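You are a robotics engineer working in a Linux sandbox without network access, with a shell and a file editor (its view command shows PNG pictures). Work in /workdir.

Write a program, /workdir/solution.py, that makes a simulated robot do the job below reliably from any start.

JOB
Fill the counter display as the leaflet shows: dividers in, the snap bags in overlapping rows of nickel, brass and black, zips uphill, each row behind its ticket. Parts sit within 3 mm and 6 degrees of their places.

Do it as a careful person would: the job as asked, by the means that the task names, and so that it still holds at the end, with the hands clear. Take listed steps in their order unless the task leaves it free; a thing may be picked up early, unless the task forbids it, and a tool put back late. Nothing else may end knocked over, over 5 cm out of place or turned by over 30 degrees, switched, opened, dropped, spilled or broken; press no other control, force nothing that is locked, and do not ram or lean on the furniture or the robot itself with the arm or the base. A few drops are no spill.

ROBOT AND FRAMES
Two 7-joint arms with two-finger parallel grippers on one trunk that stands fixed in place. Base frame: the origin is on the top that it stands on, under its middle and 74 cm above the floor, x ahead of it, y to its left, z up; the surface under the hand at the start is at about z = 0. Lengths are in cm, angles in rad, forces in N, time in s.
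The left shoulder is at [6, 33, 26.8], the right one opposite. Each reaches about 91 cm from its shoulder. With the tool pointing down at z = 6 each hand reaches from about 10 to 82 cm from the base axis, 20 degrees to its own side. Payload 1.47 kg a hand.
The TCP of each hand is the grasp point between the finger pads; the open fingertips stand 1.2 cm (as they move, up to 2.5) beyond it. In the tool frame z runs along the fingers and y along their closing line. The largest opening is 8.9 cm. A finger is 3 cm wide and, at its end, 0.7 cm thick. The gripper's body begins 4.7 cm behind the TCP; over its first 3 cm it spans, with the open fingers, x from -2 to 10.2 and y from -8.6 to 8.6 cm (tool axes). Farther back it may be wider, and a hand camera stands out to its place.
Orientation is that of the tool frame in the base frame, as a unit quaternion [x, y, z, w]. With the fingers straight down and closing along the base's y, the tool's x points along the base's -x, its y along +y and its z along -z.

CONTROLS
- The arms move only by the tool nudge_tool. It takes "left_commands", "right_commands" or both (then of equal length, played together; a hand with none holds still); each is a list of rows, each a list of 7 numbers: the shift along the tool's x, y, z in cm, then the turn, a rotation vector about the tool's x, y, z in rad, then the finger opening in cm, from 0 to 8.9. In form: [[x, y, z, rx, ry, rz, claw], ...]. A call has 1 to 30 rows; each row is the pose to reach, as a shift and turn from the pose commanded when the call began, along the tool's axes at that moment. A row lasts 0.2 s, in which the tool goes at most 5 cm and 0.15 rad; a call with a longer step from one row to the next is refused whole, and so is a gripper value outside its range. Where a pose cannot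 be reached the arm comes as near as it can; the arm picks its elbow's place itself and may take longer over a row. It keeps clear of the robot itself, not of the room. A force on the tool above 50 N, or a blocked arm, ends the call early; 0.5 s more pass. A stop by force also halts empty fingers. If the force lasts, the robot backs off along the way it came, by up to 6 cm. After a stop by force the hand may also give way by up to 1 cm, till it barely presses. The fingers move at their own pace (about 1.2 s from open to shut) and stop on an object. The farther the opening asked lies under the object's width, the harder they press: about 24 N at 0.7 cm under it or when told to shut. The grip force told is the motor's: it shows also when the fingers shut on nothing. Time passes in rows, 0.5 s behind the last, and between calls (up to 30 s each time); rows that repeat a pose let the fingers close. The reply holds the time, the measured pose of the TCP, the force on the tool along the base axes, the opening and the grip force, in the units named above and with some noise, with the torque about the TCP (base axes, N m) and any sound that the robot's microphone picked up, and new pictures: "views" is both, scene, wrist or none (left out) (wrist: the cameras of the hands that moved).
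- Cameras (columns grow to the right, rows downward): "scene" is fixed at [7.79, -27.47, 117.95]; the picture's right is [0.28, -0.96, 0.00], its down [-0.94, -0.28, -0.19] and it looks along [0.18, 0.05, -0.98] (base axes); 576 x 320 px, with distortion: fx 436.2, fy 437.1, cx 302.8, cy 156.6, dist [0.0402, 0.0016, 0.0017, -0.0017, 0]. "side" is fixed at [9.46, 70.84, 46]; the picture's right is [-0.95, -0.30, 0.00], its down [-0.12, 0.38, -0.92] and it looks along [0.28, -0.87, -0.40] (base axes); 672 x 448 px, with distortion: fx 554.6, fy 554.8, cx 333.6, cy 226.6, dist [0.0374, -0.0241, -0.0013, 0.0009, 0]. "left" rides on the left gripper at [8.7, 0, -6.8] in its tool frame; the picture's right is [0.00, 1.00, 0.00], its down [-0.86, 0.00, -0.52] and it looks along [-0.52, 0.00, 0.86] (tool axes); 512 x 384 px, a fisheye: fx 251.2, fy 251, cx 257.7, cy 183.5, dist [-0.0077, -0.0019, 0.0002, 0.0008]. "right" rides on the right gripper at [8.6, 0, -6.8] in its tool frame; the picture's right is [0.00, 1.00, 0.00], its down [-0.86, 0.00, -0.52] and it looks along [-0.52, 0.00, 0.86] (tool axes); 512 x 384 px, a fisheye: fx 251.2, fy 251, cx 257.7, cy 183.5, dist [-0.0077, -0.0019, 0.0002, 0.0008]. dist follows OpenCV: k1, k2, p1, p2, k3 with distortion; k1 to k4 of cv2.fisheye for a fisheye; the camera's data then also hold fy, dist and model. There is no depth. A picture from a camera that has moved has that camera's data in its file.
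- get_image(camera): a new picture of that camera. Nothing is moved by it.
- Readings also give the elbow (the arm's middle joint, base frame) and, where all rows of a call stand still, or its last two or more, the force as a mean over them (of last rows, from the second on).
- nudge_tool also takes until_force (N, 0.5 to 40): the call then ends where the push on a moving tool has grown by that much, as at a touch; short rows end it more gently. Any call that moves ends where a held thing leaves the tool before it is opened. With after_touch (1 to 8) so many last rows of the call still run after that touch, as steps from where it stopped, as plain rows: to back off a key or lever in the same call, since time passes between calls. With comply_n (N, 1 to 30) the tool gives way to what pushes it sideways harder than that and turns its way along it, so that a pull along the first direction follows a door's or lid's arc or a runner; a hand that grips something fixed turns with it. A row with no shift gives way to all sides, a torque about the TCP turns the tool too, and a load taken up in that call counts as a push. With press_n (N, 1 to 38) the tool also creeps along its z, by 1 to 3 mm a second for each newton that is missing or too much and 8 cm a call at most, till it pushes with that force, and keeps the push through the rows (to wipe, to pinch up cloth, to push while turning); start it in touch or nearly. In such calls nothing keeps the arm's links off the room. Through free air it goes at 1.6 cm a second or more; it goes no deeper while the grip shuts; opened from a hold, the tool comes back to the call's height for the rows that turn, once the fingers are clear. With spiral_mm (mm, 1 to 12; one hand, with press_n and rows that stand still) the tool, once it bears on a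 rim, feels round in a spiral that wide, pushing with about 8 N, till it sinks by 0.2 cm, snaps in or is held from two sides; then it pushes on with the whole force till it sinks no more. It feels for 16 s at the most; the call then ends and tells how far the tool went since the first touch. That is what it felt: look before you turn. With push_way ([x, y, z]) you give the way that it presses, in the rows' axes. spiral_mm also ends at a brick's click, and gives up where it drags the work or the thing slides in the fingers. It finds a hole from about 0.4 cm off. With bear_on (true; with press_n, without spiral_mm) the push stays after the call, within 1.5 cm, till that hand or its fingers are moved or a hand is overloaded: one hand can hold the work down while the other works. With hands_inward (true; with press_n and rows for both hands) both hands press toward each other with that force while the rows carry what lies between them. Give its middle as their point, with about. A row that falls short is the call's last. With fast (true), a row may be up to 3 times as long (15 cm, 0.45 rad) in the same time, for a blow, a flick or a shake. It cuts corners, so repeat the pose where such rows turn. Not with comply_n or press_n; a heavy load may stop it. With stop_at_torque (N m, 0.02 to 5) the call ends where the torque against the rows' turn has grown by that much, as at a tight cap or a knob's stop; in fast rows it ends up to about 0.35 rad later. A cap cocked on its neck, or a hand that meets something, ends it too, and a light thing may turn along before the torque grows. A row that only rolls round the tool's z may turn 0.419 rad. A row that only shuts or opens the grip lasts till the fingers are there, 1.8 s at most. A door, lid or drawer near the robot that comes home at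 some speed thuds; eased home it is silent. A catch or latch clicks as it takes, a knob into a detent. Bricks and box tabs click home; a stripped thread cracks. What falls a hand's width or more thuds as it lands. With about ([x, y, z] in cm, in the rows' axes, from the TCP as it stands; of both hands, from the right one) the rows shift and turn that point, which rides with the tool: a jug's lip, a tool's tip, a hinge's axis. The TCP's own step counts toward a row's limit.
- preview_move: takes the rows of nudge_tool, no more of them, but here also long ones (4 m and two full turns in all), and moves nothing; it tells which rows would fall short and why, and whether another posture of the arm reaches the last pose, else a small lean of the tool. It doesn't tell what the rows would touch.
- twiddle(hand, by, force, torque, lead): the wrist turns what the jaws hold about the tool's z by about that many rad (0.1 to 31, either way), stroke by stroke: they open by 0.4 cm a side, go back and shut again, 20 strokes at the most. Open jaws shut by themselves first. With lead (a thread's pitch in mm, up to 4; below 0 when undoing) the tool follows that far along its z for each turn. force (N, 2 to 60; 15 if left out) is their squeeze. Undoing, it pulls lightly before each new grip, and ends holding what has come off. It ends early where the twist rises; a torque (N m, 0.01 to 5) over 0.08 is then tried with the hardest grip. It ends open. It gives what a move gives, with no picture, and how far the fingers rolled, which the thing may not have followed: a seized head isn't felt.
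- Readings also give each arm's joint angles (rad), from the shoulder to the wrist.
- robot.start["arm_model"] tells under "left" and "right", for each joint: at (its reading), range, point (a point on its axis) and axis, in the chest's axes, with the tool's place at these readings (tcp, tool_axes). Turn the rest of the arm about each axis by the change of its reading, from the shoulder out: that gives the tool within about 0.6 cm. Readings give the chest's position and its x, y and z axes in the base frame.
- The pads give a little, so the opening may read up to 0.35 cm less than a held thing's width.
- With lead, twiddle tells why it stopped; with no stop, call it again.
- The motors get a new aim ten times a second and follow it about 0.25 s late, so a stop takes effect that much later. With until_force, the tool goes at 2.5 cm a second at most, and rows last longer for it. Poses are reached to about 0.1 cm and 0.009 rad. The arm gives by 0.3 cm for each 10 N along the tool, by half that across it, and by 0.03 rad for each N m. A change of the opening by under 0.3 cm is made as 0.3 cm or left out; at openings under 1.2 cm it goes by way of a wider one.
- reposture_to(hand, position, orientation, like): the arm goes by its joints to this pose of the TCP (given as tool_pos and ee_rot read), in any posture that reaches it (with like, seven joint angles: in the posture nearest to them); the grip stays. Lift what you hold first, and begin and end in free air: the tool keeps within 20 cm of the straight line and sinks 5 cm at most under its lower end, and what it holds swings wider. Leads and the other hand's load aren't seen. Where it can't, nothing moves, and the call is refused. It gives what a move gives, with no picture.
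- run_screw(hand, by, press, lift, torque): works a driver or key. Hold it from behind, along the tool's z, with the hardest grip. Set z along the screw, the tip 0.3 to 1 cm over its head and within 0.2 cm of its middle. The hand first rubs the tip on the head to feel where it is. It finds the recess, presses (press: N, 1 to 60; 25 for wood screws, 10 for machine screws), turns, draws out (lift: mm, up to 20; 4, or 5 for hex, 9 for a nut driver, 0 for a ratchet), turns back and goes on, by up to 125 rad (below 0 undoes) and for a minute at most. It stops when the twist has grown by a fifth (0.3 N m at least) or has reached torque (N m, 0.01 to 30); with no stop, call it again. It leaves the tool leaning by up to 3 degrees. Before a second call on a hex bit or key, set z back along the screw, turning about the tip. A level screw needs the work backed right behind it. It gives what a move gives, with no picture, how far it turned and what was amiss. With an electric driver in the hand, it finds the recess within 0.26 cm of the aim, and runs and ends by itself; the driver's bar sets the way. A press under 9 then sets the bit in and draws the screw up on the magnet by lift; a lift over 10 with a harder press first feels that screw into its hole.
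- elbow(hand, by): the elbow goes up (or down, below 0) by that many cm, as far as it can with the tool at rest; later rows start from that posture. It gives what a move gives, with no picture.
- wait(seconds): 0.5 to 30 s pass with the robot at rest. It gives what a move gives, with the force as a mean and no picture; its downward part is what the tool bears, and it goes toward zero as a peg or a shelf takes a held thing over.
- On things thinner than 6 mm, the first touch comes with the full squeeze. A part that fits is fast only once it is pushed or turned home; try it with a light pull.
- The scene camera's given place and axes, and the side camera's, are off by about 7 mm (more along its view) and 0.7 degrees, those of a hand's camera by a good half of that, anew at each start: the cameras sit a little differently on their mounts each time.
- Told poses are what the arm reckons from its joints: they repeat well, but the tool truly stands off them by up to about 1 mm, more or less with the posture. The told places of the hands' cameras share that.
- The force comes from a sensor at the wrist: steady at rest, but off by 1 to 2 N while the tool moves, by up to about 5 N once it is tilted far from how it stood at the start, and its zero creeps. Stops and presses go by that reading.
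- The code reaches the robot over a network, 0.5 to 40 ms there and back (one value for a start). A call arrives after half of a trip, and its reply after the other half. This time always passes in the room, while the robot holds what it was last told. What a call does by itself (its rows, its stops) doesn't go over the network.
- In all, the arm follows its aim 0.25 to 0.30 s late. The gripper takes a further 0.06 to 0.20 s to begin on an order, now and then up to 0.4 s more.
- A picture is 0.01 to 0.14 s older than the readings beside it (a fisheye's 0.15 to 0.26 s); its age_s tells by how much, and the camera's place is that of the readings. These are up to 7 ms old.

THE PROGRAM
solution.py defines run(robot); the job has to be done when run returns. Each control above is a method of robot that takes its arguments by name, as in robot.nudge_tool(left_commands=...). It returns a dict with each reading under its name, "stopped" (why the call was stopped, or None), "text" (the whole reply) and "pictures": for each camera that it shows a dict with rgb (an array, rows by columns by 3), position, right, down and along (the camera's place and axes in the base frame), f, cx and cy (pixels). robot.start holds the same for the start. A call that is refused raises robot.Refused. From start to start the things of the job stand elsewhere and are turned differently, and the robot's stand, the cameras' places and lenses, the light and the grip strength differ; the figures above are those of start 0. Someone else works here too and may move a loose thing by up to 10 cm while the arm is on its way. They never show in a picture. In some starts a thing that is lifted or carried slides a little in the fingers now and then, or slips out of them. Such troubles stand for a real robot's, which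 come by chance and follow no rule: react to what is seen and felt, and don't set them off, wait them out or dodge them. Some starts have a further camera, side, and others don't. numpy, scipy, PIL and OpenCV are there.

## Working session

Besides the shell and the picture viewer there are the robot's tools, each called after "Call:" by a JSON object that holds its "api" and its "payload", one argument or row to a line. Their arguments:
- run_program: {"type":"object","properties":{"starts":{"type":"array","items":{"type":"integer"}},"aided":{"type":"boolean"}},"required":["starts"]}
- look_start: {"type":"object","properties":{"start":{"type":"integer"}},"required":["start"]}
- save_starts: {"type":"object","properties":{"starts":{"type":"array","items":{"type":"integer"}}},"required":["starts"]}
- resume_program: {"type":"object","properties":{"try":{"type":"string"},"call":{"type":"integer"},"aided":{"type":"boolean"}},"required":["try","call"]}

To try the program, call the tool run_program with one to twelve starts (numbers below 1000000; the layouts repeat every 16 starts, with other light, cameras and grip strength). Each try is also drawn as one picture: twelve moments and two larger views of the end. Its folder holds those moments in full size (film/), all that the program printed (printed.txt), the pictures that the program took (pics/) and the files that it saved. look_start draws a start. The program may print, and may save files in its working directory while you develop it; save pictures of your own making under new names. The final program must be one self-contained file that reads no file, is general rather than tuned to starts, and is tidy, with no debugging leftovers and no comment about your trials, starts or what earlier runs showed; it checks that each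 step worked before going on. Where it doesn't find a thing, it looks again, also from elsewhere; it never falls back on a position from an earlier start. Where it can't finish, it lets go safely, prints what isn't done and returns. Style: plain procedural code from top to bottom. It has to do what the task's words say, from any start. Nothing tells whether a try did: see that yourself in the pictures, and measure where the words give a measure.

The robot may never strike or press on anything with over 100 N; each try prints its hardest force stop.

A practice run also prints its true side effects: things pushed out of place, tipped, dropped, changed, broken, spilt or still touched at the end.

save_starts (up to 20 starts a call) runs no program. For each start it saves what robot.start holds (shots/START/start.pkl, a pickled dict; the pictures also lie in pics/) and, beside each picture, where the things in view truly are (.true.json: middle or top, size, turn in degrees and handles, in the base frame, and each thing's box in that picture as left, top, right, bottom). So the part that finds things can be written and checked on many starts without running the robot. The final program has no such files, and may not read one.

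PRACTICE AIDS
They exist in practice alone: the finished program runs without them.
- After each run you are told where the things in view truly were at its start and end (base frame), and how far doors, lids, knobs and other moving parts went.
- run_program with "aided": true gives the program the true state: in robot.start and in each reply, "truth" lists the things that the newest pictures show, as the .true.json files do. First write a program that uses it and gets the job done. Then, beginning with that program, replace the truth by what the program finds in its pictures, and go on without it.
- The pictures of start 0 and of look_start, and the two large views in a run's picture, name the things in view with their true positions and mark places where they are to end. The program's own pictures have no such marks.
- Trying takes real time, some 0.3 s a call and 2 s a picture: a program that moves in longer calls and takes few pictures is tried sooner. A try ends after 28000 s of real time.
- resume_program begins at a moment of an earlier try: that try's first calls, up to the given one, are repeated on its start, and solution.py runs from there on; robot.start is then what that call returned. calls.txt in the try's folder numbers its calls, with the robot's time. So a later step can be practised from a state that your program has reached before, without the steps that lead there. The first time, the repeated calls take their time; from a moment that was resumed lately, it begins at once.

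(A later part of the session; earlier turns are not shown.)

```bash
cd /workdir; cat dev/dbg.py dev/build.sh dev/e10.py dev/dv.py; ls runs/015_start3 runs/015_start13; wc runs/015_start*/notes.txt; cat runs/015_start13/printed.txt | tail -20
```

```text
import pickle, time
np.set_printoptions(suppress=True, linewidth=220, precision=2, floatmode='fixed')
LOG = []; TR = {'last': [], 'all': {}, 'st': None}; OUT = []
def note(*a):
    st = TR['st']
    OUT.append('[%d|%.0f] ' % (len(LOG) - 1, st['now']['time_s'] if st else 0) + ' '.join(str(x) for x in a))
    open('notes.txt', 'a').write(OUT[-1] + '\n')
def truth_pose(t):
    return flat_pose(*t['centre'][:2], np.radians(t['yaw']), t['centre'][2])
def _match(part):
    key = {'divider': 'row divider', 'bag': '%s snap bag' % part['finish'], 'ticket': '%s ticket' % part['finish']}[part['kind']]
    return [t for t in TR['last'] if t['name'] == key]
def truth_error(part, pose):
    T = _match(part)
    if not T: return ''
    t = min(T, key=lambda t: apart(t['centre'], pose[0])); P = truth_pose(t)
    if part['kind'] == 'divider': P = turned(P, np.pi / 2)
    d = chain(invert(P), pose)
    return 'err %s %.1f' % (d[0][:2], np.degrees(wrap(yaw_of(d[1]), np.pi)))
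def truth_in_display(part, spot):
    T = _match(part); D = [t for t in TR['last'] if t['name'] == 'counter display']
    if not T or not D: return ''
    D = level(truth_pose(D[0]))
    if abs(wrap(yaw_of(D[1]) - yaw_of(TR['st']['display'][1]))) < 0.02: D = flat_pose(*D[0][:2], yaw_of(TR['st']['display'][1]))
    t = min(T, key=lambda t: apart(apply(invert(D), t['centre']), spot[0])); d = chain(invert(D), truth_pose(t))
    return '%s yaw %.0f tilt %s' % (d[0], np.degrees(yaw_of(d[1])), t['tilt'])
def truth_held(part, expected):
    T = _match(part)
    if not T: return ''
    mid = apply(expected, {'divider': [0, 0, 2.7], 'ticket': [0, 0, 2.2], 'bag': [0, 1.0, 0.9]}[part['kind']])
    t = min(T, key=lambda t: np.linalg.norm(np.array(t['centre']) - mid))
    return '%s tilt %s' % ((np.array(t['centre']) - mid) @ expected[1], t['tilt'])
def watch(st):
    TR['st'] = st; robot = st['robot']; TR['t0'] = time.time()
    def wrapm(name):
        f = getattr(robot, name)
        def g(**k):
            try: r = f(**k)
            except robot.Refused as e:
                note('REFUSED', name, str(e)[:60], joints_now(st, k['hand']) if 'hand' in k else '', np.array(k.get('like', [])), np.array(k.get('position', []))); raise
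            if r.get('stopped') and 'as was asked' not in r['stopped']: note('STOP', name, r['stopped'][:200])
            for l in r.get('text', '').split('\n'):
                if ('short' in l and name != 'preview_move') or 'sound' in l.lower() or 'hear' in l.lower(): note('TEXT', l[:200])
            if name == 'get_image' and 'truth' in r: TR['last'] = r['truth']
            return r
        setattr(robot, name, g)
    for n in ('nudge_tool', 'reposture_to', 'get_image', 'wait', 'preview_move'): wrapm(n)
_snap = snap
def snap(st, hand):
    v = _snap(st, hand)
    LOG.append(dict(view={k: x for k, x in v.items()}, truth=TR['last'], told_tool=pose_now(st, hand), t=st['now']['time_s'], joints=joints_now(st, hand), display=st.get('display')))
    return v
def finish_log(st):
    keep = {k: v for k, v in st.items() if k not in ('robot', 'now', 'views', 'view')}
    pickle.dump(LOG, open('log.pkl', 'wb')); pickle.dump(keep, open('st.pkl', 'wb'))
    print('real %.0f s, %d pictures, %d done' % (time.time() - TR['t0'], len(LOG), len(st['done'])))
#!/bin/bash
cd /workdir/dev
if [ "$1" = final ]; then cat p1_geom.py p2_arm.py p3_cam.py p4_see.py p5_job.py | grep -v '#dbg$' > ../solution.py
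else cat p1_geom.py p2_arm.py p3_cam.py p4_see.py p5_job.py dbg.py $2 > ../solution.py; fi
python3 -c "import ast;src=open('/workdir/solution.py').read();exec(compile(src,'s','exec'),{})" && wc -l ../solution.py


def run(robot):
    st = begin(robot); watch(st)
    try:
        survey(st)
        D = st['display']
        near = [t for t in robot.start['truth'] if 'snap bag' in t['name'] and (min(apart(t['centre'], st['arms'][h]['base']) for h in HANDS) < 13.2 or apart(t['centre'], (0, 0)) < 13.0)]
        if abs(apply(invert(D), st['arms']['right']['base'])[1] + 19.5) < 0.5:
            near = [t for t in robot.start['truth'] if t['name'] == 'black snap bag']
        for t in near[:1]:
            f = t['name'].split()[0]; part = bag(f, 0); P = level(truth_pose(t))
            global guesses
            old = guesses; guesses = lambda st, part: iter([P])
            try: fill(st, part, [(0, bag_spot(f, 0))])
            except Setback as r: note('FAILED', r)
            guesses = old
        for finish in ('brass', 'black', 'nickel'):
            try: fill(st, ticket(finish), ticket_spots(finish))
            except Setback as r: note('FAILED', r)
    finally:
        finish_log(st)
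import pickle,sys,glob,os,time
for f in ('p1_geom','p2_arm','p3_cam','p4_see','p5_job'):
    if os.path.exists(f'/workdir/dev/{f}.py'): exec(compile(open(f'/workdir/dev/{f}.py').read(),f,'exec'))
def note(*a): print(*a)
def truth_error(*a): return ""
truth_in_display=truth_held=truth_error
from cam import save,tile,up
np.set_printoptions(suppress=True,linewidth=200,precision=3)
def load(run): return pickle.load(open(glob.glob(f'/workdir/runs/{run}*/log.pkl')[0],'rb'))
def rect(view,pose,xr,yr,res):
    a=np.arange(xr[0],xr[1],res); b=np.arange(yr[1],yr[0],-res)
    P=apply(pose,np.stack(np.broadcast_arrays(a[None,:],b[:,None],0.0),-1))
    m=project(view,P).astype(np.float32)
    return cv2.remap(view['rgb'],m[...,0],m[...,1],cv2.INTER_CUBIC)
def label(im,t,col=(255,255,0)):
    im=np.ascontiguousarray(im).copy(); cv2.putText(im,str(t),(3,12),0,0.4,col,1); return im
runs/015_start13:
calls.txt
film
film.png
log.pkl
notes.txt
pics
printed.txt
solution.py
st.pkl

runs/015_start3:
calls.txt
film
film.png
log.pkl
notes.txt
pics
printed.txt
solution.py
st.pkl
  600  6304 39126 runs/015_start13/notes.txt
  827  9243 58655 runs/015_start3/notes.txt
 1427 15547 97781 total
real 1827 s, 162 pictures, 3 done
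```

```bash
cd /workdir; cut -c1-190 runs/015_start13/notes.txt | grep -v -E "^\[[0-9]+\|[0-9]+\]   (plate|pile)" | head -150
```

```text
[2|14] leaflet 0.97 [ 62.90 -27.11   0.00] -96.00000000000001
[2|14] leaflet 0.63 [88.80 30.99  0.00] -87.0
[6|31] calibrated right 3 [ 0.18  0.09 -0.19  0.00 -0.00 -0.00] [ 26.85 -21.35   0.00] -94.6345734956705
[7|36]   flap -0.005 0.076 shine 0.51
[7|36] black bag at [10.16  5.26  0.00] plan ('right', array([-0.00, -0.68, -0.73]), array([ 1.12,  0.29,  0.00,  2.13,  0.58,  1.31, -2.58]))
[8|46]   gripped 4.76 16.5 [-0.1, -0.7, 3.3]
[9|48]   held 0.51 -0.15 4.76 TRUE [-0.08 -0.34 -0.17] tilt 1
[10|51]   display 1.00 [ 26.92 -21.31   0.06] -94.62
[10|56]   lower short 0.10 [-0.3, -0.2, 1.0]
[11|59]   display 0.96 [ 26.87 -21.33   0.05] -94.62
[11|59]   misfit 0.55 [ 0.15  0.20 -0.00] [-0.00 -0.00 -3.00] TRUE [ 8.23 -5.05  3.20] yaw -0 tilt 22
[11|59] guesses brass ticket ['0.87 (34,-41)', '0.67 (34,-38)', '0.62 (38,-79)', '0.61 (28,-79)', '0.58 (46,25)']
[12|63] brass ticket at [ 33.69 -40.26   0.00] plan ('right', array([ 0.48,  0.00, -0.88]), array([ 0.16, -0.44,  0.00,  2.80, -0.60,  0.98, -0.99]))
[13|73]   gripped 0.2 24.3 [-0.1, -0.1, 0.2]
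[14|77]   held 0.00 0 [0.00 0.00 0.00] [0.00 0.00 0.00] 0.2 TRUE [ 0.13 -0.15  0.12] tilt 0
[14|77]   display 0.96 [ 26.97 -21.32   0.11] -94.61
[15|79]   held 0.00 0 [0.00 0.00 0.00] [0.00 0.00 0.00] 0.2 TRUE [ 0.09 -0.17  0.13] tilt 0
[15|79]   display 0.94 [ 27.03 -21.38   0.13] -94.64
[15|82]   lower short 1.05 [0.0, -0.3, 1.1]
[15|83]   lower short 1.05 [0.2, 0.2, 0.8]
[15|83]   insert failed (0, 0)
[16|86]   held 0.00 0 [0.00 0.00 0.00] [0.00 0.00 0.00] 0.2 TRUE [ 0.17 -0.23  0.15] tilt 0
[16|86]   display 0.90 [ 27.03 -21.35   0.11] -94.6
[16|90]   lower short 1.08 [-0.2, 0.2, 1.1]
[16|91]   lower short 1.08 [0.0, 0.0, 1.0]
[16|91]   insert failed (0.15, 0)
[17|94]   held 0.00 0 [0.00 0.00 0.00] [0.00 0.00 0.00] 0.2 TRUE [ 0.16 -0.23  0.11] tilt 0
[17|94]   display 0.90 [ 27.03 -21.35   0.10] -94.61
[17|98]   lower short 1.07 [-0.1, 0.1, 1.2]
[17|99]   lower short 1.07 [-0.1, 0.1, 1.1]
[17|99]   insert failed (-0.15, 0)
[18|102]   held 0.00 0 [0.00 0.00 0.00] [0.00 0.00 0.00] 0.2 TRUE [ 0.14 -0.18  0.16] tilt 0
[18|102]   display 0.92 [ 27.03 -21.39   0.10] -94.64
[18|105]   lower short 1.08 [-0.1, -0.1, 1.0]
[18|106]   lower short 1.08 [-0.1, -0.1, 0.7]
[18|106]   insert failed (0, 0.1)
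[19|109]   held 0.00 0 [0.00 0.00 0.00] [0.00 0.00 0.00] 0.2 TRUE [ 0.11 -0.19  0.13] tilt 0
[19|109]   display 0.97 [ 27.04 -21.38   0.09] -94.64
[19|113]   lower short 1.09 [-0.2, -0.2, 0.9]
[19|114]   lower short 1.09 [-0.2, 0.0, 1.0]
[19|114]   insert failed (0, -0.1)
[20|117]   held 0.00 0 [0.00 0.00 0.00] [0.00 0.00 0.00] 0.2 TRUE [ 0.16 -0.19  0.13] tilt 0
[20|117]   display 0.89 [ 27.01 -21.34   0.13] -94.63
[20|120]   lower short 1.03 [-0.1, -0.2, 1.0]
[20|121]   lower short 1.03 [-0.1, 0.0, 0.9]
[20|121]   insert failed (0.3, 0)
[21|124]   held 0.00 0 [0.00 0.00 0.00] [0.00 0.00 0.00] 0.2 TRUE [ 0.07 -0.24  0.12] tilt 0
[21|124]   display 0.94 [ 27.01 -21.37   0.12] -94.63
[21|128]   lower short 1.04 [-0.2, -0.2, 0.7]
[21|129]   lower short 1.04 [-0.2, -0.2, 0.8]
[21|129]   insert failed (-0.3, 0)
[21|131] SETBACK the brass ticket won't go into its slot
[21|132]   route 2 [ 0.16 -0.46  0.00  2.81 -0.61  0.97 -1.01]
[21|134] STOP nudge_tool stopped in row 16 (right hand): the held thing left the tool; the commanded pose is now the measured one
[21|138] FAILED the brass ticket slipped out of the fingers
[21|138] guesses black ticket []
[23|142] black ticket at [ 33.76 -48.09   0.00] plan ('right', array([ 0.48,  0.00, -0.88]), array([-0.15, -0.44,  0.00,  2.81, -0.69,  0.84, -1.17]))
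[24|145] SETBACK the black ticket is no longer where it was
[25|147] black ticket at [ 33.81 -48.07   0.00] plan ('right', array([ 0.48,  0.00, -0.88]), array([-0.15, -0.46,  0.00,  2.84, -0.71,  0.82, -1.21]))
[26|156]   gripped 0.2 24.0 [0.1, 0.1, 0.2]
[27|161]   held 0.00 0 [0.00 0.00 0.00] [0.00 0.00 0.00] 0.2 TRUE [ 0.17 -0.10  0.07] tilt 1
[27|161]   display 0.95 [ 26.95 -21.25   0.12] -94.61
[28|163]   held 0.00 0 [0.00 0.00 0.00] [0.00 0.00 0.00] 0.2 TRUE [ 0.15 -0.12  0.05] tilt 1
[28|163]   display 0.87 [ 27.01 -21.29   0.09] -94.53
[28|166]   lower short 1.13 [-0.1, 0.1, 0.8]
[28|167]   lower short 1.13 [-0.2, 0.1, 1.2]
[28|167]   insert failed (0, 0)
[29|171]   held 0.00 0 [0.00 0.00 0.00] [0.00 0.00 0.00] 0.2 TRUE [ 0.14 -0.15  0.11] tilt 1
[29|171]   display 0.86 [ 26.98 -21.28   0.11] -94.68
[29|172]   lower short 2.08 [0.6, 0.5, -0.1]
[29|176]   lower short 1.07 [0.1, -0.1, 0.8]
[29|177]   lower short 1.07 [0.1, -0.3, 0.5]
[29|177]   insert failed (0.15, 0)
[30|180]   held 0.00 0 [0.00 0.00 0.00] [0.00 0.00 0.00] 0.2 TRUE [ 0.12 -0.26  0.05] tilt 0
[30|180]   display 0.89 [ 27.04 -21.31   0.10] -94.59
[30|183]   lower short 1.15 [0.2, 0.1, 1.2]
[30|184]   lower short 1.15 [0.0, 0.1, 1.1]
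[30|184]   insert failed (-0.15, 0)
[31|187]   held 0.00 0 [0.00 0.00 0.00] [0.00 0.00 0.00] 0.2 TRUE [ 0.11 -0.13  0.14] tilt 0
[31|187]   display 0.86 [ 27.02 -21.30   0.10] -94.54
[31|191]   lower short 1.12 [0.0, 0.1, 0.3]
[31|192]   lower short 1.12 [0.0, 0.0, 0.9]
[31|192]   insert failed (0, 0.1)
[32|195]   held 0.00 0 [0.00 0.00 0.00] [0.00 0.00 0.00] 0.2 TRUE [ 0.09 -0.20  0.13] tilt 1
[32|195]   display 0.90 [ 26.99 -21.27   0.10] -94.63
[33|197]   held 0.00 0 [0.00 0.00 0.00] [0.00 0.00 0.00] 0.2 TRUE [ 0.18 -0.12  0.07] tilt 1
[33|197]   display 0.89 [ 26.99 -21.31   0.09] -94.58
[33|198]   lower short 2.35 [2.0, 3.1, -1.1]
[33|199]   lower short 2.40 [1.6, 2.2, -0.2]
[33|199]   insert failed (0, -0.1)
[34|200]   held 0.00 0 [0.00 0.00 0.00] [0.00 0.00 0.00] 0.2 TRUE [ 0.19 -0.18  0.07] tilt 0
[34|200]   display 0.86 [ 26.99 -21.30   0.11] -94.64
[34|201]   lower short 2.23 [0.9, 1.1, 0.0]
[34|205]   lower short 1.09 [0.1, 0.2, 1.1]
[34|206]   lower short 1.09 [0.2, 0.0, 0.7]
[34|206]   insert failed (0.3, 0)
[35|209]   held 0.00 0 [0.00 0.00 0.00] [0.00 0.00 0.00] 0.2 TRUE [ 0.18 -0.23  0.06] tilt 0
[35|209]   display 0.87 [ 27.02 -21.29   0.11] -94.54
[35|212]   lower short 1.11 [-0.1, 0.1, 0.3]
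[35|213]   lower short 1.11 [-0.2, 0.1, 0.4]
[35|213]   insert failed (-0.3, 0)
[35|215] SETBACK the black ticket won't go into its slot
[35|222]   lower short 1.01 [-0.1, 0.4, -0.4]
[36|228] black ticket at [ 33.62 -48.12   0.00] plan ('right', array([ 0.48,  0.00, -0.88]), array([-0.15, -0.44,  0.00,  2.82, -0.69,  0.85, -1.17]))
[37|231] SETBACK the black ticket is no longer where it was
[38|233] black ticket at [ 33.68 -48.13   0.00] plan ('right', array([ 0.48,  0.00, -0.88]), array([-0.16, -0.47,  0.00,  2.84, -0.71,  0.82, -1.22]))
[39|242]   gripped 0.2 24.8 [0.4, 0.5, -0.2]
[40|247]   held 0.00 0 [0.00 0.00 0.00] [0.00 0.00 0.00] 0.2 TRUE [-0.02 -0.16  0.11] tilt 1
[40|247]   display 0.88 [ 27.00 -21.26   0.07] -94.63
[41|249]   held 0.00 0 [0.00 0.00 0.00] [0.00 0.00 0.00] 0.2 TRUE [ 0.03 -0.22  0.01] tilt 0
[41|249]   display 0.86 [ 27.04 -21.28   0.07] -94.56
[41|252]   lower short 1.17 [0.0, 0.3, 0.4]
[41|253]   lower short 1.17 [0.0, 0.4, 0.9]
[41|253]   insert failed (0, 0)
[42|256]   held 0.00 0 [0.00 0.00 0.00] [0.00 0.00 0.00] 0.2 TRUE [ 0.01 -0.19  0.01] tilt 0
[42|256]   display 0.86 [ 27.01 -21.30   0.10] -94.47
[42|260]   lower short 1.15 [0.1, 0.0, 0.8]
[42|261]   lower short 1.15 [0.1, 0.2, 0.2]
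[42|261]   insert failed (0.15, 0)
[43|263]   held 0.00 0 [0.00 0.00 0.00] [0.00 0.00 0.00] 0.2 TRUE [-0.03 -0.18 -0.01] tilt 0
[43|263]   display 0.86 [ 27.02 -21.32   0.11] -94.58
[43|267]   lower short 1.12 [0.3, 0.3, 0.5]
[43|268]   lower short 1.12 [0.0, 0.2, 0.6]
[43|268]   insert failed (-0.15, 0)
[44|271]   held 0.00 0 [0.00 0.00 0.00] [0.00 0.00 0.00] 0.2 TRUE [ 0.01 -0.19  0.05] tilt 0
[44|271]   display 0.89 [ 27.02 -21.29   0.10] -94.49
[44|275]   lower short 1.12 [0.1, 0.1, 0.0]
[44|276]   lower short 1.12 [0.1, 0.0, 0.2]
[44|276]   insert failed (0, 0.1)
[45|278]   held 0.00 0 [0.00 0.00 0.00] [0.00 0.00 0.00] 0.2 TRUE [ 0.04 -0.22  0.09] tilt 0
[45|278]   display 0.89 [ 27.01 -21.29   0.11] -94.55
[45|282]   lower short 1.03 [-0.4, 0.0, 0.3]
[45|283]   lower short 1.02 [-0.4, 0.1, -0.5]
[45|283]   insert failed (0, -0.1)
[46|286]   held 0.00 0 [0.00 0.00 0.00] [0.00 0.00 0.00] 0.2 TRUE [ 0.05 -0.21  0.09] tilt 0
[46|286]   display 0.86 [ 26.86 -21.10   0.24] -94.87
[47|292]   display 0.93 [ 26.95 -21.23   0.14] -94.71
[47|292]   misfit 0.40 [-0.01  0.09 -0.01] [-0.03  0.37  5.96] TRUE [  8.19 -10.46   2.40] yaw -0 tilt 0
[47|292] guesses nickel ticket ['0.95 (34,-56)', '0.77 (40,-56)', '0.72 (44,-57)', '0.70 (41,-51)', '0.63 (41,-43)']
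[49|298] nickel ticket at [ 33.37 -55.72   0.00] plan ('right', array([ 0.00,  0.00, -1.00]), array([-0.69, -0.23,  0.00,  2.60,  0.00,  0.77, -2.25]))
[50|308]   gripped 0.2 24.4 [0.3, 0.2, -0.5]
[51|314]   held 1.00 4 [ 0.26 -0.02  0.00] [0.00 0.00 0.13] 0.2 TRUE [ 0.32 -0.23  0.02] tilt 0
[51|314]   display 0.99 [ 26.99 -21.34   0.12] -94.57
[52|315]   held 1.00 4 [ 0.25 -0.02  0.00] [-0.02  0.00  0.14] 0.2 TRUE [ 0.29 -0.16 -0.02] tilt 0
[52|315]   display 0.96 [ 26.97 -21.39   0.17] -94.55
[52|319]   lower short 1.02 [0.2, 0.1, 0.5]
[52|320]   lower short 1.02 [0.4, -0.1, 0.5]
[52|320]   insert failed (0, 0)
[53|323]   held 1.00 4 [ 0.26 -0.02  0.00] [-0.03  0.00  0.16] 0.2 TRUE [ 0.27 -0.19 -0.00] tilt 0
[53|323]   display 0.94 [ 26.94 -21.39   0.15] -94.6
```

View /workdir/runs/015_start13/film.png

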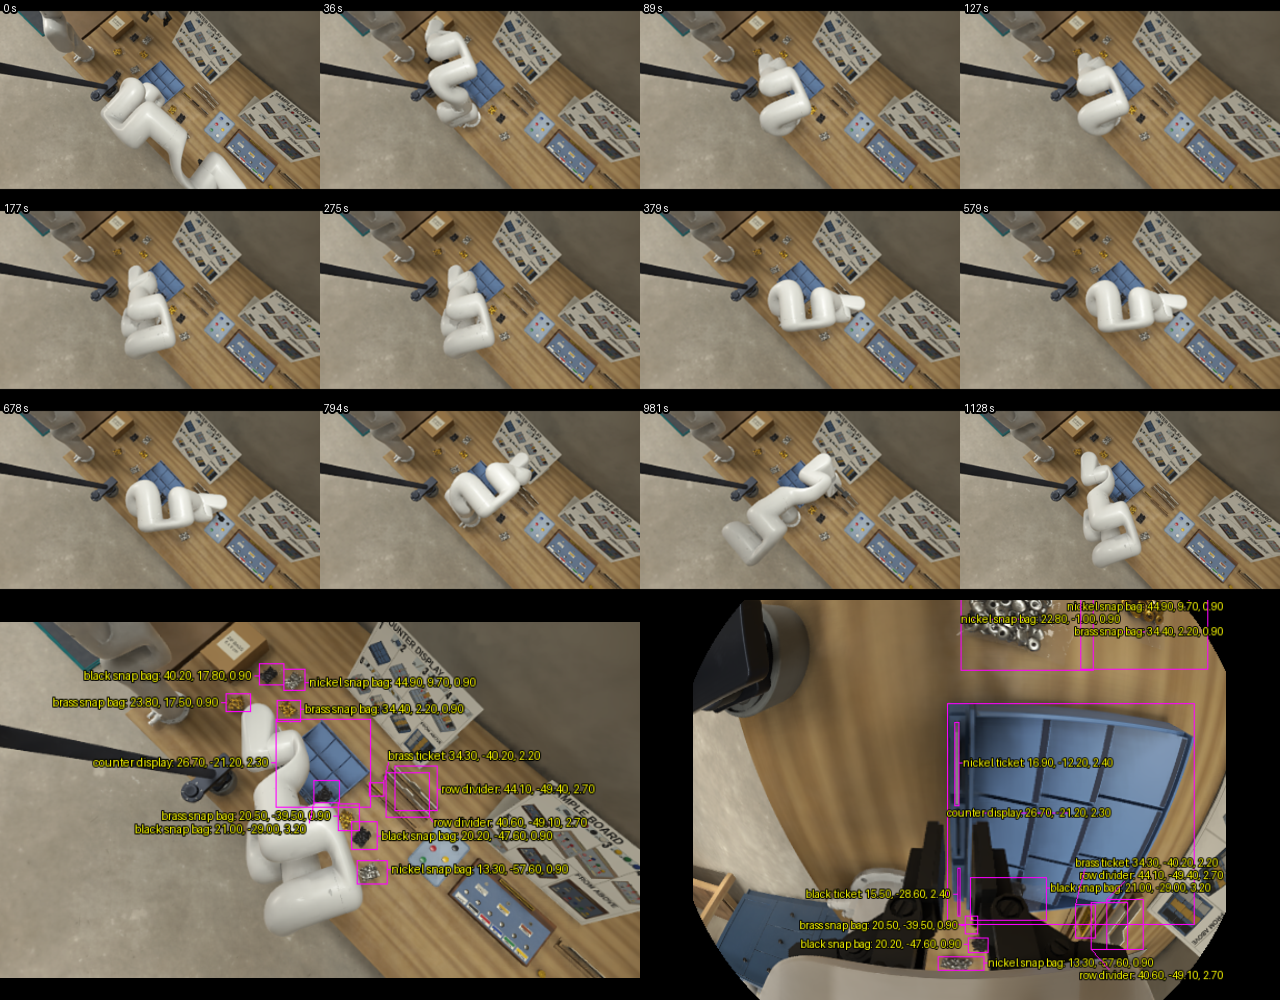

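```bash
cd /workdir; grep -v -E "^\[[0-9]+\|[0-9]+\]   (plate|pile|lower short|display)" runs/015_start3/notes.txt | cut -c1-200 | grep -v "insert failed" | grep -v "held 0.00" | head -170
```

```text
[2|13] leaflet 0.93 [58.70 54.20  0.00] -78.0
[2|13] leaflet 0.58 [ 83.20 110.20   0.00] -90.0
[6|27] calibrated left 3 [-0.44 -0.44 -0.36 -0.01  0.00  0.00] [27.79 55.48  0.00] -99.98922104479769
[6|27]   route 2 [-0.75 -0.59  1.63  2.57 -2.50 -1.16 -0.46]
[7|33]   flap 0.014 0.006 shine 1.19
[7|33] REFUSED reposture_to it found no way there; nothing moved [-0.75 -0.58  1.63  2.57 -2.50 -1.15 -0.45] [-1.00 -0.45  1.42  2.73 -2.50 -1.08 -0.22] [11.87 20.83 10.34]
[8|36]   flap 0.067 0.011 shine 1.24
[8|36] nickel bag at [ 6.09 20.98  0.00] plan None
[8|40]   route 2 [-0.21 -0.69  1.11  2.79 -2.50 -1.15  2.65]
[8|40] REFUSED reposture_to it found no way there; nothing moved [-1.03 -0.56  1.41  2.75 -2.44 -1.14 -0.33] [-0.84 -0.72  1.22  2.73 -2.43 -1.23  0.55] [13.20 20.29 12.34]
[8|40] REFUSED reposture_to it found no way there; nothing moved [-1.03 -0.56  1.41  2.75 -2.44 -1.14 -0.33] [-0.93 -0.64  1.32  2.74 -2.43 -1.18  0.11] [12.59 20.72 11.21]
[8|40]   route 2 [-0.21 -0.69  1.11  2.79 -2.50 -1.15  2.65]
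[8|40] REFUSED reposture_to it found no way there; nothing moved [-1.03 -0.56  1.41  2.75 -2.44 -1.14 -0.33] [-0.29 -0.68  1.24  2.72 -2.39 -1.20  2.08] [ 5.32 16.97 12.04]
[8|40] REFUSED reposture_to it found no way there; nothing moved [-1.03 -0.56  1.41  2.75 -2.44 -1.14 -0.33] [-0.66 -0.62  1.32  2.74 -2.41 -1.17  0.87] [ 9.12 18.64 11.06]
[8|40] REFUSED reposture_to it found no way there; nothing moved [-1.03 -0.56  1.41  2.75 -2.44 -1.14 -0.33] [-0.84 -0.59  1.36  2.74 -2.42 -1.15  0.27] [10.63 19.72 10.66]
[8|40] REFUSED reposture_to it found no way there; nothing moved [-1.03 -0.56  1.41  2.75 -2.44 -1.14 -0.33] [-0.93 -0.57  1.39  2.75 -2.43 -1.14 -0.03] [11.29 20.29 10.48]
[8|40] TEXT left hand out of reach, approached as far as the arm can: row 1 (row 1: the arm would meet the robot's body; short by 1.6 cm and 0.0 rad)
[8|42]   route 2 [-1.35 -0.10  0.00  1.85 -0.00  1.38  0.29]
[8|50]   route 2 [ 1.68  0.70 -0.42  1.44 -2.50 -0.97 -1.34]
[8|50] STOP reposture_to stopped (right hand): the force on the tool passed its limit at 50 N (the readings are from after the stop); the commanded pose is now the measured one
[8|53] REFUSED reposture_to it found no way there; nothing moved [-0.02  0.23 -0.14  1.69 -1.16  0.52 -1.28] [ 0.88  0.89  1.02  1.44  2.50 -0.97 -0.43] [ 6.59 20.47 11.96]
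[8|53] STOP reposture_to stopped (right hand): the force on the tool passed its limit at 50 N (the readings are from after the stop); the commanded pose is now the measured one
[8|54] STOP reposture_to stopped (right hand): the force on the tool passed its limit at 50 N (the readings are from after the stop); the commanded pose is now the measured one
[8|57]   route 2 [ 1.68  0.70 -0.42  1.44 -2.50 -0.97 -1.34]
[8|60] REFUSED reposture_to it found no way there; nothing moved [ 1.22  0.49 -0.31  1.56 -2.14 -0.80 -1.21] [ 1.68  0.70 -0.42  1.44 -2.50 -0.97 -1.34] [ 6.59 20.47 11.96]
[8|67]   route 2 [ 0.25 -1.01  1.12  2.79 -2.50 -1.15  1.51]
[8|70] REFUSED reposture_to it found no way there; nothing moved [-0.40 -0.82  0.05  2.19 -1.20  0.75  0.92] [ 0.25 -1.01  1.12  2.79 -2.50 -1.15  1.51] [ 5.58 20.47 11.96]
[8|72] REFUSED reposture_to it found no way there; nothing moved [-0.07 -0.92  0.59  2.50 -1.83 -0.20  1.20] [ 0.25 -1.01  1.12  2.79 -2.50 -1.15  1.51] [ 5.58 20.47 11.96]
[8|74] REFUSED reposture_to it found no way there; nothing moved [ 0.07 -0.99  0.86  2.65 -2.13 -0.70  1.32] [ 0.25 -1.01  1.12  2.79 -2.50 -1.15  1.51] [ 5.58 20.47 11.96]
[8|74]   route 2 [ 0.58 -0.53  1.05  2.72 -2.85 -0.94  2.10]
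[8|75] REFUSED reposture_to it found no way there; nothing moved [ 0.25 -0.87  1.11  2.63 -2.69 -0.70  1.87] [ 0.58 -0.53  1.05  2.72 -2.85 -0.94  2.10] [ 5.58 20.47 11.96]
[8|75] REFUSED reposture_to it found no way there; nothing moved [ 0.25 -0.87  1.11  2.63 -2.69 -0.70  1.87] [ 0.25 -1.01  1.12  2.79 -2.50 -1.15  1.51] [ 5.58 20.47 11.96]
[8|75] REFUSED reposture_to it found no way there; nothing moved [ 0.25 -0.87  1.11  2.63 -2.69 -0.70  1.87] [ 0.58 -0.53  1.05  2.72 -2.85 -0.94  2.10] [ 5.58 20.47 11.96]
[8|81] REFUSED reposture_to it found no way there; nothing moved [-1.43 -0.09  0.08  1.85  0.01  1.39 -1.21] [ 0.88  0.89  1.02  1.44  2.50 -0.97 -0.43] [ 6.59 20.47 11.96]
[8|81] STOP reposture_to stopped (right hand): the force on the tool passed its limit at 50 N (the readings are from after the stop); the commanded pose is now the measured one
[8|83]   route 2 [ 1.68  0.70 -0.42  1.44 -2.50 -0.97 -1.34]
[8|83] STOP reposture_to stopped (right hand): the force on the tool passed its limit at 51 N (the readings are from after the stop); the commanded pose is now the measured one
[8|84] STOP reposture_to stopped (right hand): the force on the tool passed its limit at 50 N (the readings are from after the stop); the commanded pose is now the measured one
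[8|85] REFUSED reposture_to it found no way there; nothing moved [-0.54  0.24  0.39  1.72  0.69  0.58 -0.79] [ 0.88  0.89  1.02  1.44  2.50 -0.97 -0.43] [ 6.59 20.47 11.96]
[8|85] STOP reposture_to stopped (right hand): the force on the tool passed its limit at 50 N (the readings are from after the stop); the commanded pose is now the measured one
[8|86]   route 3 [ 1.64  0.24  0.00  2.13 -0.40  0.60 -1.98]
[8|86] REFUSED reposture_to it found no way there; nothing moved [-0.54  0.23  0.40  1.75  0.74  0.55 -0.77] [ 0.19 -0.42  1.34  1.00  0.75  0.72 -1.14] [-23.79  16.49  84.10]
[8|86] STOP reposture_to stopped (right hand): the force on the tool passed its limit at 50 N (the readings are from after the stop); the commanded pose is now the measured one
[8|88]   route None [ 0.97  0.32  0.70  2.11 -0.69  0.70 -1.78]
[8|88]   route 3 [ 1.46  0.70  0.42  1.44  2.50 -0.97  1.33]
[8|104]   drag [-2.49 -6.01  0.00] [ 0.02 -0.03 -0.18] [0.0, -0.8, 2.9]
[8|107]   dragged [0.5, 0.6, 4.2]
[8|114]   route 2 [-0.84 -0.23  1.58  2.65 -2.50 -0.97  0.20]
[9|119]   flap 0.054 0.007 shine 1.07
[9|119] nickel bag at [ 3.59 14.92  0.00] plan ('left', array([ 0.00, -0.19, -0.98]), array([ 0.45, -0.76,  1.13,  2.73, -2.50, -0.88,  1.01]))
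[9|121]   route 2 [ 0.45 -0.76  1.13  2.73 -2.50 -0.88  1.01]
[9|123] REFUSED reposture_to it found no way there; nothing moved [-0.01 -0.68  1.07  2.69 -2.37 -1.23  0.79] [ 0.45 -0.76  1.13  2.73 -2.50 -0.88  1.01] [ 3.16 14.92 10.29]
[10|132]   gripped 4.76 20.1 [0.1, 0.9, 0.4]
[11|134]   held 0.44 -0.05 4.76 TRUE [ 0.08 -0.00 -0.10] tilt 1
[11|135]   route 2 [-1.15 -0.23  0.00  2.62  0.29  0.72 -1.55]
[11|137] REFUSED reposture_to it found no way there; nothing moved [ 0.25 -0.40  0.72  2.43 -2.92 -0.81  0.90] [-1.15 -0.23  0.00  2.62  0.29  0.72 -1.55] [23.46 64.63 12.48]
[11|137] REFUSED reposture_to it found no way there; nothing moved [ 0.25 -0.40  0.72  2.43 -2.92 -0.81  0.90] [-0.45 -0.31  0.36  2.52 -1.31 -0.05 -0.32] [55.54 29.83 27.46]
[11|140] REFUSED reposture_to it found no way there; nothing moved [-0.12 -0.36  0.55  2.48 -2.10 -0.43  0.27] [-0.45 -0.31  0.36  2.52 -1.31 -0.05 -0.32] [55.54 29.83 27.46]
[13|152]   misfit 0.54 [ 0.15 -0.25 -0.00] [-0.00  0.00  3.00] TRUE [-8.22 -5.21  3.20] yaw 1 tilt 22
[13|152] guesses brass ticket ['0.64 (28,34)', '0.59 (11,93)', '0.50 (28,37)', '0.50 (25,101)', '0.49 (13,95)']
[14|156] brass ticket at [28.68 34.73  0.00] plan ('left', array([ 0.00,  0.00, -1.00]), array([-1.54, -0.56,  1.13,  2.58, -2.50, -0.93,  0.67]))
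[15|168]   gripped 0.2 20.5 [-0.2, 0.2, -0.5]
[15|171] STOP reposture_to stopped (left hand): the held thing left the tool; the commanded pose is now the measured one
[15|173] SETBACK the brass ticket slipped out of the fingers
[19|185] sweep (0, 0) ['0.62 (33,74)', '0.59 (19,39)', '0.47 (33,71)', '0.45 (17,37)']
[22|196] sweep (4, 28) ['0.80 (14,94)', '0.63 (33,76)', '0.58 (24,101)', '0.56 (41,101)', '0.48 (31,74)']
[25|205] sweep (4, -28) ['0.59 (20,37)', '0.51 (20,34)']
[25|205] REFUSED reposture_to it found no way there; nothing moved [ 0.67 -0.45  0.02  2.42 -0.33  1.47  2.35] [-2.05 -0.64  1.08  2.70 -2.50 -1.15  2.87] [20.44 38.95 13.36]
[25|208] REFUSED reposture_to it found no way there; nothing moved [-0.68 -0.54  0.55  2.56 -1.43  0.16  2.62] [-2.05 -0.64  1.08  2.70 -2.50 -1.15  2.87] [20.44 38.95 13.36]
[25|209] REFUSED reposture_to it found no way there; nothing moved [-1.38 -0.60  0.81  2.65 -1.93 -0.50  2.71] [-2.05 -0.64  1.08  2.70 -2.50 -1.15  2.87] [20.44 38.95 13.36]
[25|210] REFUSED reposture_to it found no way there; nothing moved [-1.71 -0.62  0.95  2.68 -2.21 -0.83  2.79] [-2.05 -0.64  1.08  2.70 -2.50 -1.15  2.87] [20.44 38.95 13.36]
[28|223] sweep (-14, 36) ['0.72 (36,100)', '0.70 (23,110)', '0.69 (25,100)', '0.67 (12,95)', '0.66 (23,103)']
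[30|232]   route 2 [ 1.73 -0.77  0.00  2.62 -0.26  1.66  2.54]
[31|240] sweep (-14, -36) ['0.82 (28,34)', '0.65 (19,35)', '0.63 (19,-5)', '0.63 (27,-4)', '0.55 (24,-5)']
[31|240]   route 2 [-0.14 -0.47  0.00  2.74  0.07  1.11  0.23]
[34|252] sweep (18, -34) ['0.60 (30,-4)', '0.55 (25,-4)', '0.49 (22,8)']
[36|258] brass ticket at [ 32.06 -16.03   0.00] plan ('left', array([ 0.00,  0.00, -1.00]), array([ 1.08,  0.39,  0.00,  1.83, -0.00,  0.92,  2.77]))
[37|271]   missed 1.08
[37|274] SETBACK the fingers missed the brass ticket
[38|276] brass ticket at [ 32.26 -16.25   0.00] plan ('left', array([ 0.00,  0.00, -1.00]), array([ 1.08,  0.40,  0.00,  1.82, -0.00,  0.93,  2.78]))
[39|288]   missed 1.08
[39|291] SETBACK the fingers missed the brass ticket
[41|296] brass ticket at [ 33.52 -23.39   0.00] plan ('left', array([ 0.00,  0.00, -1.00]), array([ 1.12,  0.63,  0.00,  1.45, -0.00,  1.06,  2.79]))
[42|307]   missed 1.08
[42|310] SETBACK the fingers missed the brass ticket
[43|313] brass ticket at [ 33.39 -23.43   0.00] plan ('left', array([ 0.00,  0.00, -1.00]), array([ 1.12,  0.63,  0.00,  1.46, -0.00,  1.06,  2.78]))
[44|322]   missed 1.6
[44|324] SETBACK the fingers missed the brass ticket
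[45|327] brass ticket at [ 33.39 -23.44   0.00] plan ('left', array([ 0.00,  0.00, -1.00]), array([ 1.12,  0.63,  0.00,  1.45, -0.00,  1.06,  2.78]))
[46|331] SETBACK the brass ticket is no longer where it was
[47|334] brass ticket at [ 33.37 -23.42   0.00] plan ('left', array([ 0.00,  0.00, -1.00]), array([ 1.12,  0.63,  0.00,  1.46, -0.00,  1.06,  2.78]))
[48|344]   missed 1.6
[48|346] SETBACK the fingers missed the brass ticket
[50|350] brass ticket at [20.44 -5.11  0.00] plan ('left', array([ 0.00,  0.00, -1.00]), array([ 1.21, -0.06,  0.00,  2.42, -0.00,  0.78,  1.28]))
[51|353] SETBACK the brass ticket is no longer where it was
[52|355] brass ticket at [20.44 -5.16  0.00] plan ('left', array([ 0.00,  0.00, -1.00]), array([ 1.21, -0.05,  0.00,  2.42, -0.00,  0.78,  1.29]))
[53|359] SETBACK the brass ticket is no longer where it was
[54|361]   route 2 [-0.78  0.25  0.00  1.79 -0.44  0.82  1.05]
[55|367] sweep (18, 30) ['0.88 (42,105)', '0.71 (42,102)', '0.63 (23,101)', '0.61 (34,74)', '0.47 (36,76)']
[58|375] sweep (-16, 0) ['0.60 (30,72)', '0.55 (19,38)', '0.52 (27,36)', '0.52 (19,35)', '0.42 (27,33)']
[59|378] REFUSED reposture_to it found no way there; nothing moved [-1.07  0.05 -0.10  2.29  0.36  0.79  1.52] [-2.19 -0.67  1.11  2.70 -2.50 -1.17  2.76] [19.43 40.71 13.36]
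[59|381] REFUSED reposture_to it found no way there; nothing moved [-1.57 -0.31  0.47  2.53 -0.89 -0.18  1.96] [-2.19 -0.67  1.11  2.70 -2.50 -1.17  2.76] [19.43 40.71 13.36]
[59|382] REFUSED reposture_to it found no way there; nothing moved [-1.81 -0.46  0.73  2.62 -1.70 -0.63  2.35] [-2.19 -0.67  1.11  2.70 -2.50 -1.17  2.76] [19.43 40.71 13.36]
[59|384] REFUSED reposture_to it found no way there; nothing moved [-1.97 -0.55  0.90  2.66 -2.11 -0.88  2.56] [-2.19 -0.67  1.11  2.70 -2.50 -1.17  2.76] [19.43 40.71 13.36]
[61|395] sweep (0, 52) []
[61|395]   route 2 [ 0.52 -0.30  0.00  2.33  0.46  1.27 -2.01]
[62|401] sweep (0, -52) ['0.82 (32,-16)', '0.71 (33,-20)', '0.55 (20,6)', '0.48 (27,-20)', '0.43 (32,-13)']
[63|403] brass ticket at [ 32.48 -16.33   0.00] plan ('left', array([ 0.00,  0.00, -1.00]), array([ 1.08,  0.40,  0.00,  1.81, -0.00,  0.93,  2.73]))
[64|418]   missed 1.08
[64|420] SETBACK the fingers missed the brass ticket
[65|423] brass ticket at [ 32.63 -16.30   0.00] plan ('left', array([ 0.00,  0.00, -1.00]), array([ 1.08,  0.40,  0.00,  1.81, -0.00,  0.93,  2.74]))
[66|433]   missed 1.08
[66|436] SETBACK the fingers missed the brass ticket
[67|438] brass ticket at [ 32.63 -16.32   0.00] plan ('left', array([ 0.00,  0.00, -1.00]), array([ 1.08,  0.41,  0.00,  1.81, -0.00,  0.93,  2.74]))
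[68|442] SETBACK the brass ticket is no longer where it was
[69|445] brass ticket at [ 32.64 -16.29   0.00] plan ('left', array([ 0.00,  0.00, -1.00]), array([ 1.08,  0.40,  0.00,  1.81, -0.00,  0.93,  2.73]))
[70|450] SETBACK the brass ticket is no longer where it was
[71|453] brass ticket at [ 32.63 -16.32   0.00] plan ('left', array([ 0.00,  0.00, -1.00]), array([ 1.08,  0.41,  0.00,  1.81, -0.00,  0.93,  2.74]))
[72|457] SETBACK the brass ticket is no longer where it was
[73|460] brass ticket at [ 32.61 -16.31   0.00] plan ('left', array([ 0.00,  0.00, -1.00]), array([ 1.08,  0.40,  0.00,  1.81, -0.00,  0.93,  2.74]))
[74|470]   missed 1.12
[74|473] SETBACK the fingers missed the brass ticket
[75|475] brass ticket at [ 33.31 -23.49   0.00] plan ('left', array([ 0.00,  0.00, -1.00]), array([ 1.12,  0.63,  0.00,  1.45, -0.00,  1.06,  2.78]))
[76|486]   missed 1.08
[76|488] SETBACK the fingers missed the brass ticket
[77|491] brass ticket at [ 33.22 -23.47   0.00] plan ('left', array([ 0.00,  0.00, -1.00]), array([ 1.12,  0.63,  0.00,  1.46, -0.00,  1.06,  2.77]))
[78|501]   missed 1.08
[78|504] SETBACK the fingers missed the brass ticket
[79|506] brass ticket at [ 33.15 -23.48   0.00] plan ('left', array([ 0.00,  0.00, -1.00]), array([ 1.12,  0.63,  0.00,  1.46, -0.00,  1.06,  2.77]))
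[80|517]   missed 1.08
[80|519] SETBACK the fingers missed the brass ticket
[81|522] brass ticket at [ 33.03 -23.54   0.00] plan ('left', array([ 0.00,  0.00, -1.00]), array([ 1.12,  0.63,  0.00,  1.46, -0.00,  1.06,  2.76]))
[82|526] SETBACK the brass ticket is no longer where it was
[83|529] brass ticket at [ 33.02 -23.54   0.00] plan ('left', array([ 0.00,  0.00, -1.00]), array([ 1.13,  0.63,  0.00,  1.46, -0.00,  1.06,  2.76]))
[84|533] SETBACK the brass ticket is no longer where it was
[85|536] brass ticket at [ 33.03 -23.54   0.00] plan ('left', array([ 0.00,  0.00, -1.00]), array([ 1.12,  0.63,  0.00,  1.46, -0.00,  1.06,  2.76]))
[86|540] SETBACK the brass ticket is no longer where it was
[86|540] FAILED no brass ticket can be found and reached
[86|540] guesses black ticket ['0.68 (14,-3)', '0.66 (16,2)']
[88|546] black ticket at [28.69 26.90  0.00] plan ('left', array([ 0.00,  0.00, -1.00]), array([-1.24, -0.55,  1.17,  2.55, -2.50, -0.93, -2.18]))
[89|558]   gripped 0.2 20.5 [0.0, 0.1, -0.3]
[90|563]   held 1.00 4 [ 0.05 -0.01  0.00] [0.03 0.00 0.07] 0.2 TRUE [-0.06 -0.13  0.01] tilt 0
[91|564]   held 1.00 4 [ 0.05 -0.00  0.00] [0.01 0.00 0.03] 0.2 TRUE [ 0.01 -0.11  0.04] tilt 0
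[92|572]   held 1.00 4 [ 0.05 -0.00  0.00] [0.00 0.00 0.00] 0.2 TRUE [-0.04 -0.18  0.02] tilt 0
[93|579]   held 1.00 4 [0.04 0.00 0.00] [-0.01 -0.00 -0.01] 0.2 TRUE [ 0.01 -0.09  0.02] tilt 0
[94|587]   held 1.00 4 [ 0.05 -0.01  0.00] [-0.01 -0.00  0.04] 0.2 TRUE [-0.09 -0.13 -0.01] tilt 1
[95|595]   held 1.00 4 [ 0.05 -0.00  0.00] [0.01 0.00 0.01] 0.2 TRUE [-0.02 -0.10  0.03] tilt 0
[96|602]   held 1.00 4 [ 0.05 -0.00  0.00] [0.02 0.00 0.03] 0.2 TRUE [-0.07 -0.13  0.05] tilt 1
[97|610]   held 1.00 4 [ 0.06 -0.00  0.00] [0.03 0.00 0.01] 0.2 TRUE [-0.05 -0.11  0.00] tilt 0
[97|617] SETBACK the black ticket won't go into its slot
[98|633] black ticket at [28.51 26.98  0.00] plan ('left', array([ 0.00,  0.00, -1.00]), array([-1.23, -0.55,  1.16,  2.56, -2.50, -0.93, -2.10]))
[99|644]   gripped 0.2 20.8 [-0.2, 0.3, -0.3]
[100|649]   held 1.00 4 [ 0.10 -0.00  0.00] [0.02 0.00 0.01] 0.2 TRUE [-0.01 -0.16  0.03] tilt 1
[101|651]   held 1.00 4 [0.10 0.00 0.00] [-0.00  0.00 -0.00] 0.2 TRUE [ 0.03 -0.15  0.04] tilt 0
[102|658]   held 1.00 4 [ 0.10 -0.01  0.00] [-0.00  0.00  0.06] 0.2 TRUE [ 0.04 -0.10  0.06] tilt 1
[103|666]   held 1.00 4 [ 0.10 -0.00  0.00] [0.01 0.00 0.03] 0.2 TRUE [ 0.03 -0.16  0.06] tilt 1
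[104|673]   held 1.00 4 [ 0.11 -0.00  0.00] [-0.01  0.00  0.03] 0.2 TRUE [ 0.01 -0.19  0.04] tilt 0
[105|681]   held 1.00 4 [ 0.12 -0.00  0.00] [0.02 0.00 0.03] 0.2 TRUE [-0.01 -0.19  0.03] tilt 1
[106|688]   misfit 1.00 [ 0.01 -0.35  0.00] [0.09 0.01 0.70] TRUE [  8.32 -10.42   2.40] yaw 1 tilt 0
[106|688] guesses nickel ticket ['0.98 (28,19)', '0.81 (36,19)', '0.80 (40,20)', '0.72 (35,31)', '0.69 (36,24)']
[108|695] nickel ticket at [28.37 19.25  0.00] plan ('left', array([ 0.00,  0.00, -1.00]), array([ 0.55, -0.60,  0.00,  2.89, -0.00,  0.86,  2.07]))
[109|706]   gripped 0.2 19.8 [-0.3, -0.1, -0.6]
[110|711]   held 0.50 2 [-0.24  0.13 -0.00] [-0.05 -0.01 -0.89] 0.2 TRUE [ 0.14 -0.10  0.01] tilt 0
[111|713]   held 0.25 1 [-0.40  0.19  0.00] [ 0.01  0.00 -1.32] 0.2 TRUE [ 0.10 -0.14  0.04] tilt 0
[113|728]   held 0.25 1 [-0.33  0.17  0.00] [ 0.01  0.00 -1.17] 0.2 TRUE [ 0.09 -0.15  0.04] tilt 0
[114|736]   held 0.50 2 [-0.26  0.14  0.00] [ 0.02  0.00 -0.97] 0.2 TRUE [ 0.19 -0.18  0.04] tilt 0
[115|744]   held 0.75 3 [-0.30  0.16  0.00] [ 0.03  0.00 -1.08] 0.2 TRUE [ 0.18 -0.09  0.05] tilt 0
[117|754]   held 0.50 2 [-0.29  0.15  0.00] [ 0.02  0.00 -1.06] 0.2 TRUE [ 0.17 -0.09 -0.01] tilt 0
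[118|768] SETBACK the nickel ticket won't go into its slot
[119|782] nickel ticket at [28.54 19.18  0.00] plan ('left', array([ 0.00,  0.00, -1.00]), array([ 0.55, -0.60,  0.00,  2.88, -0.00,  0.85,  2.03]))
```

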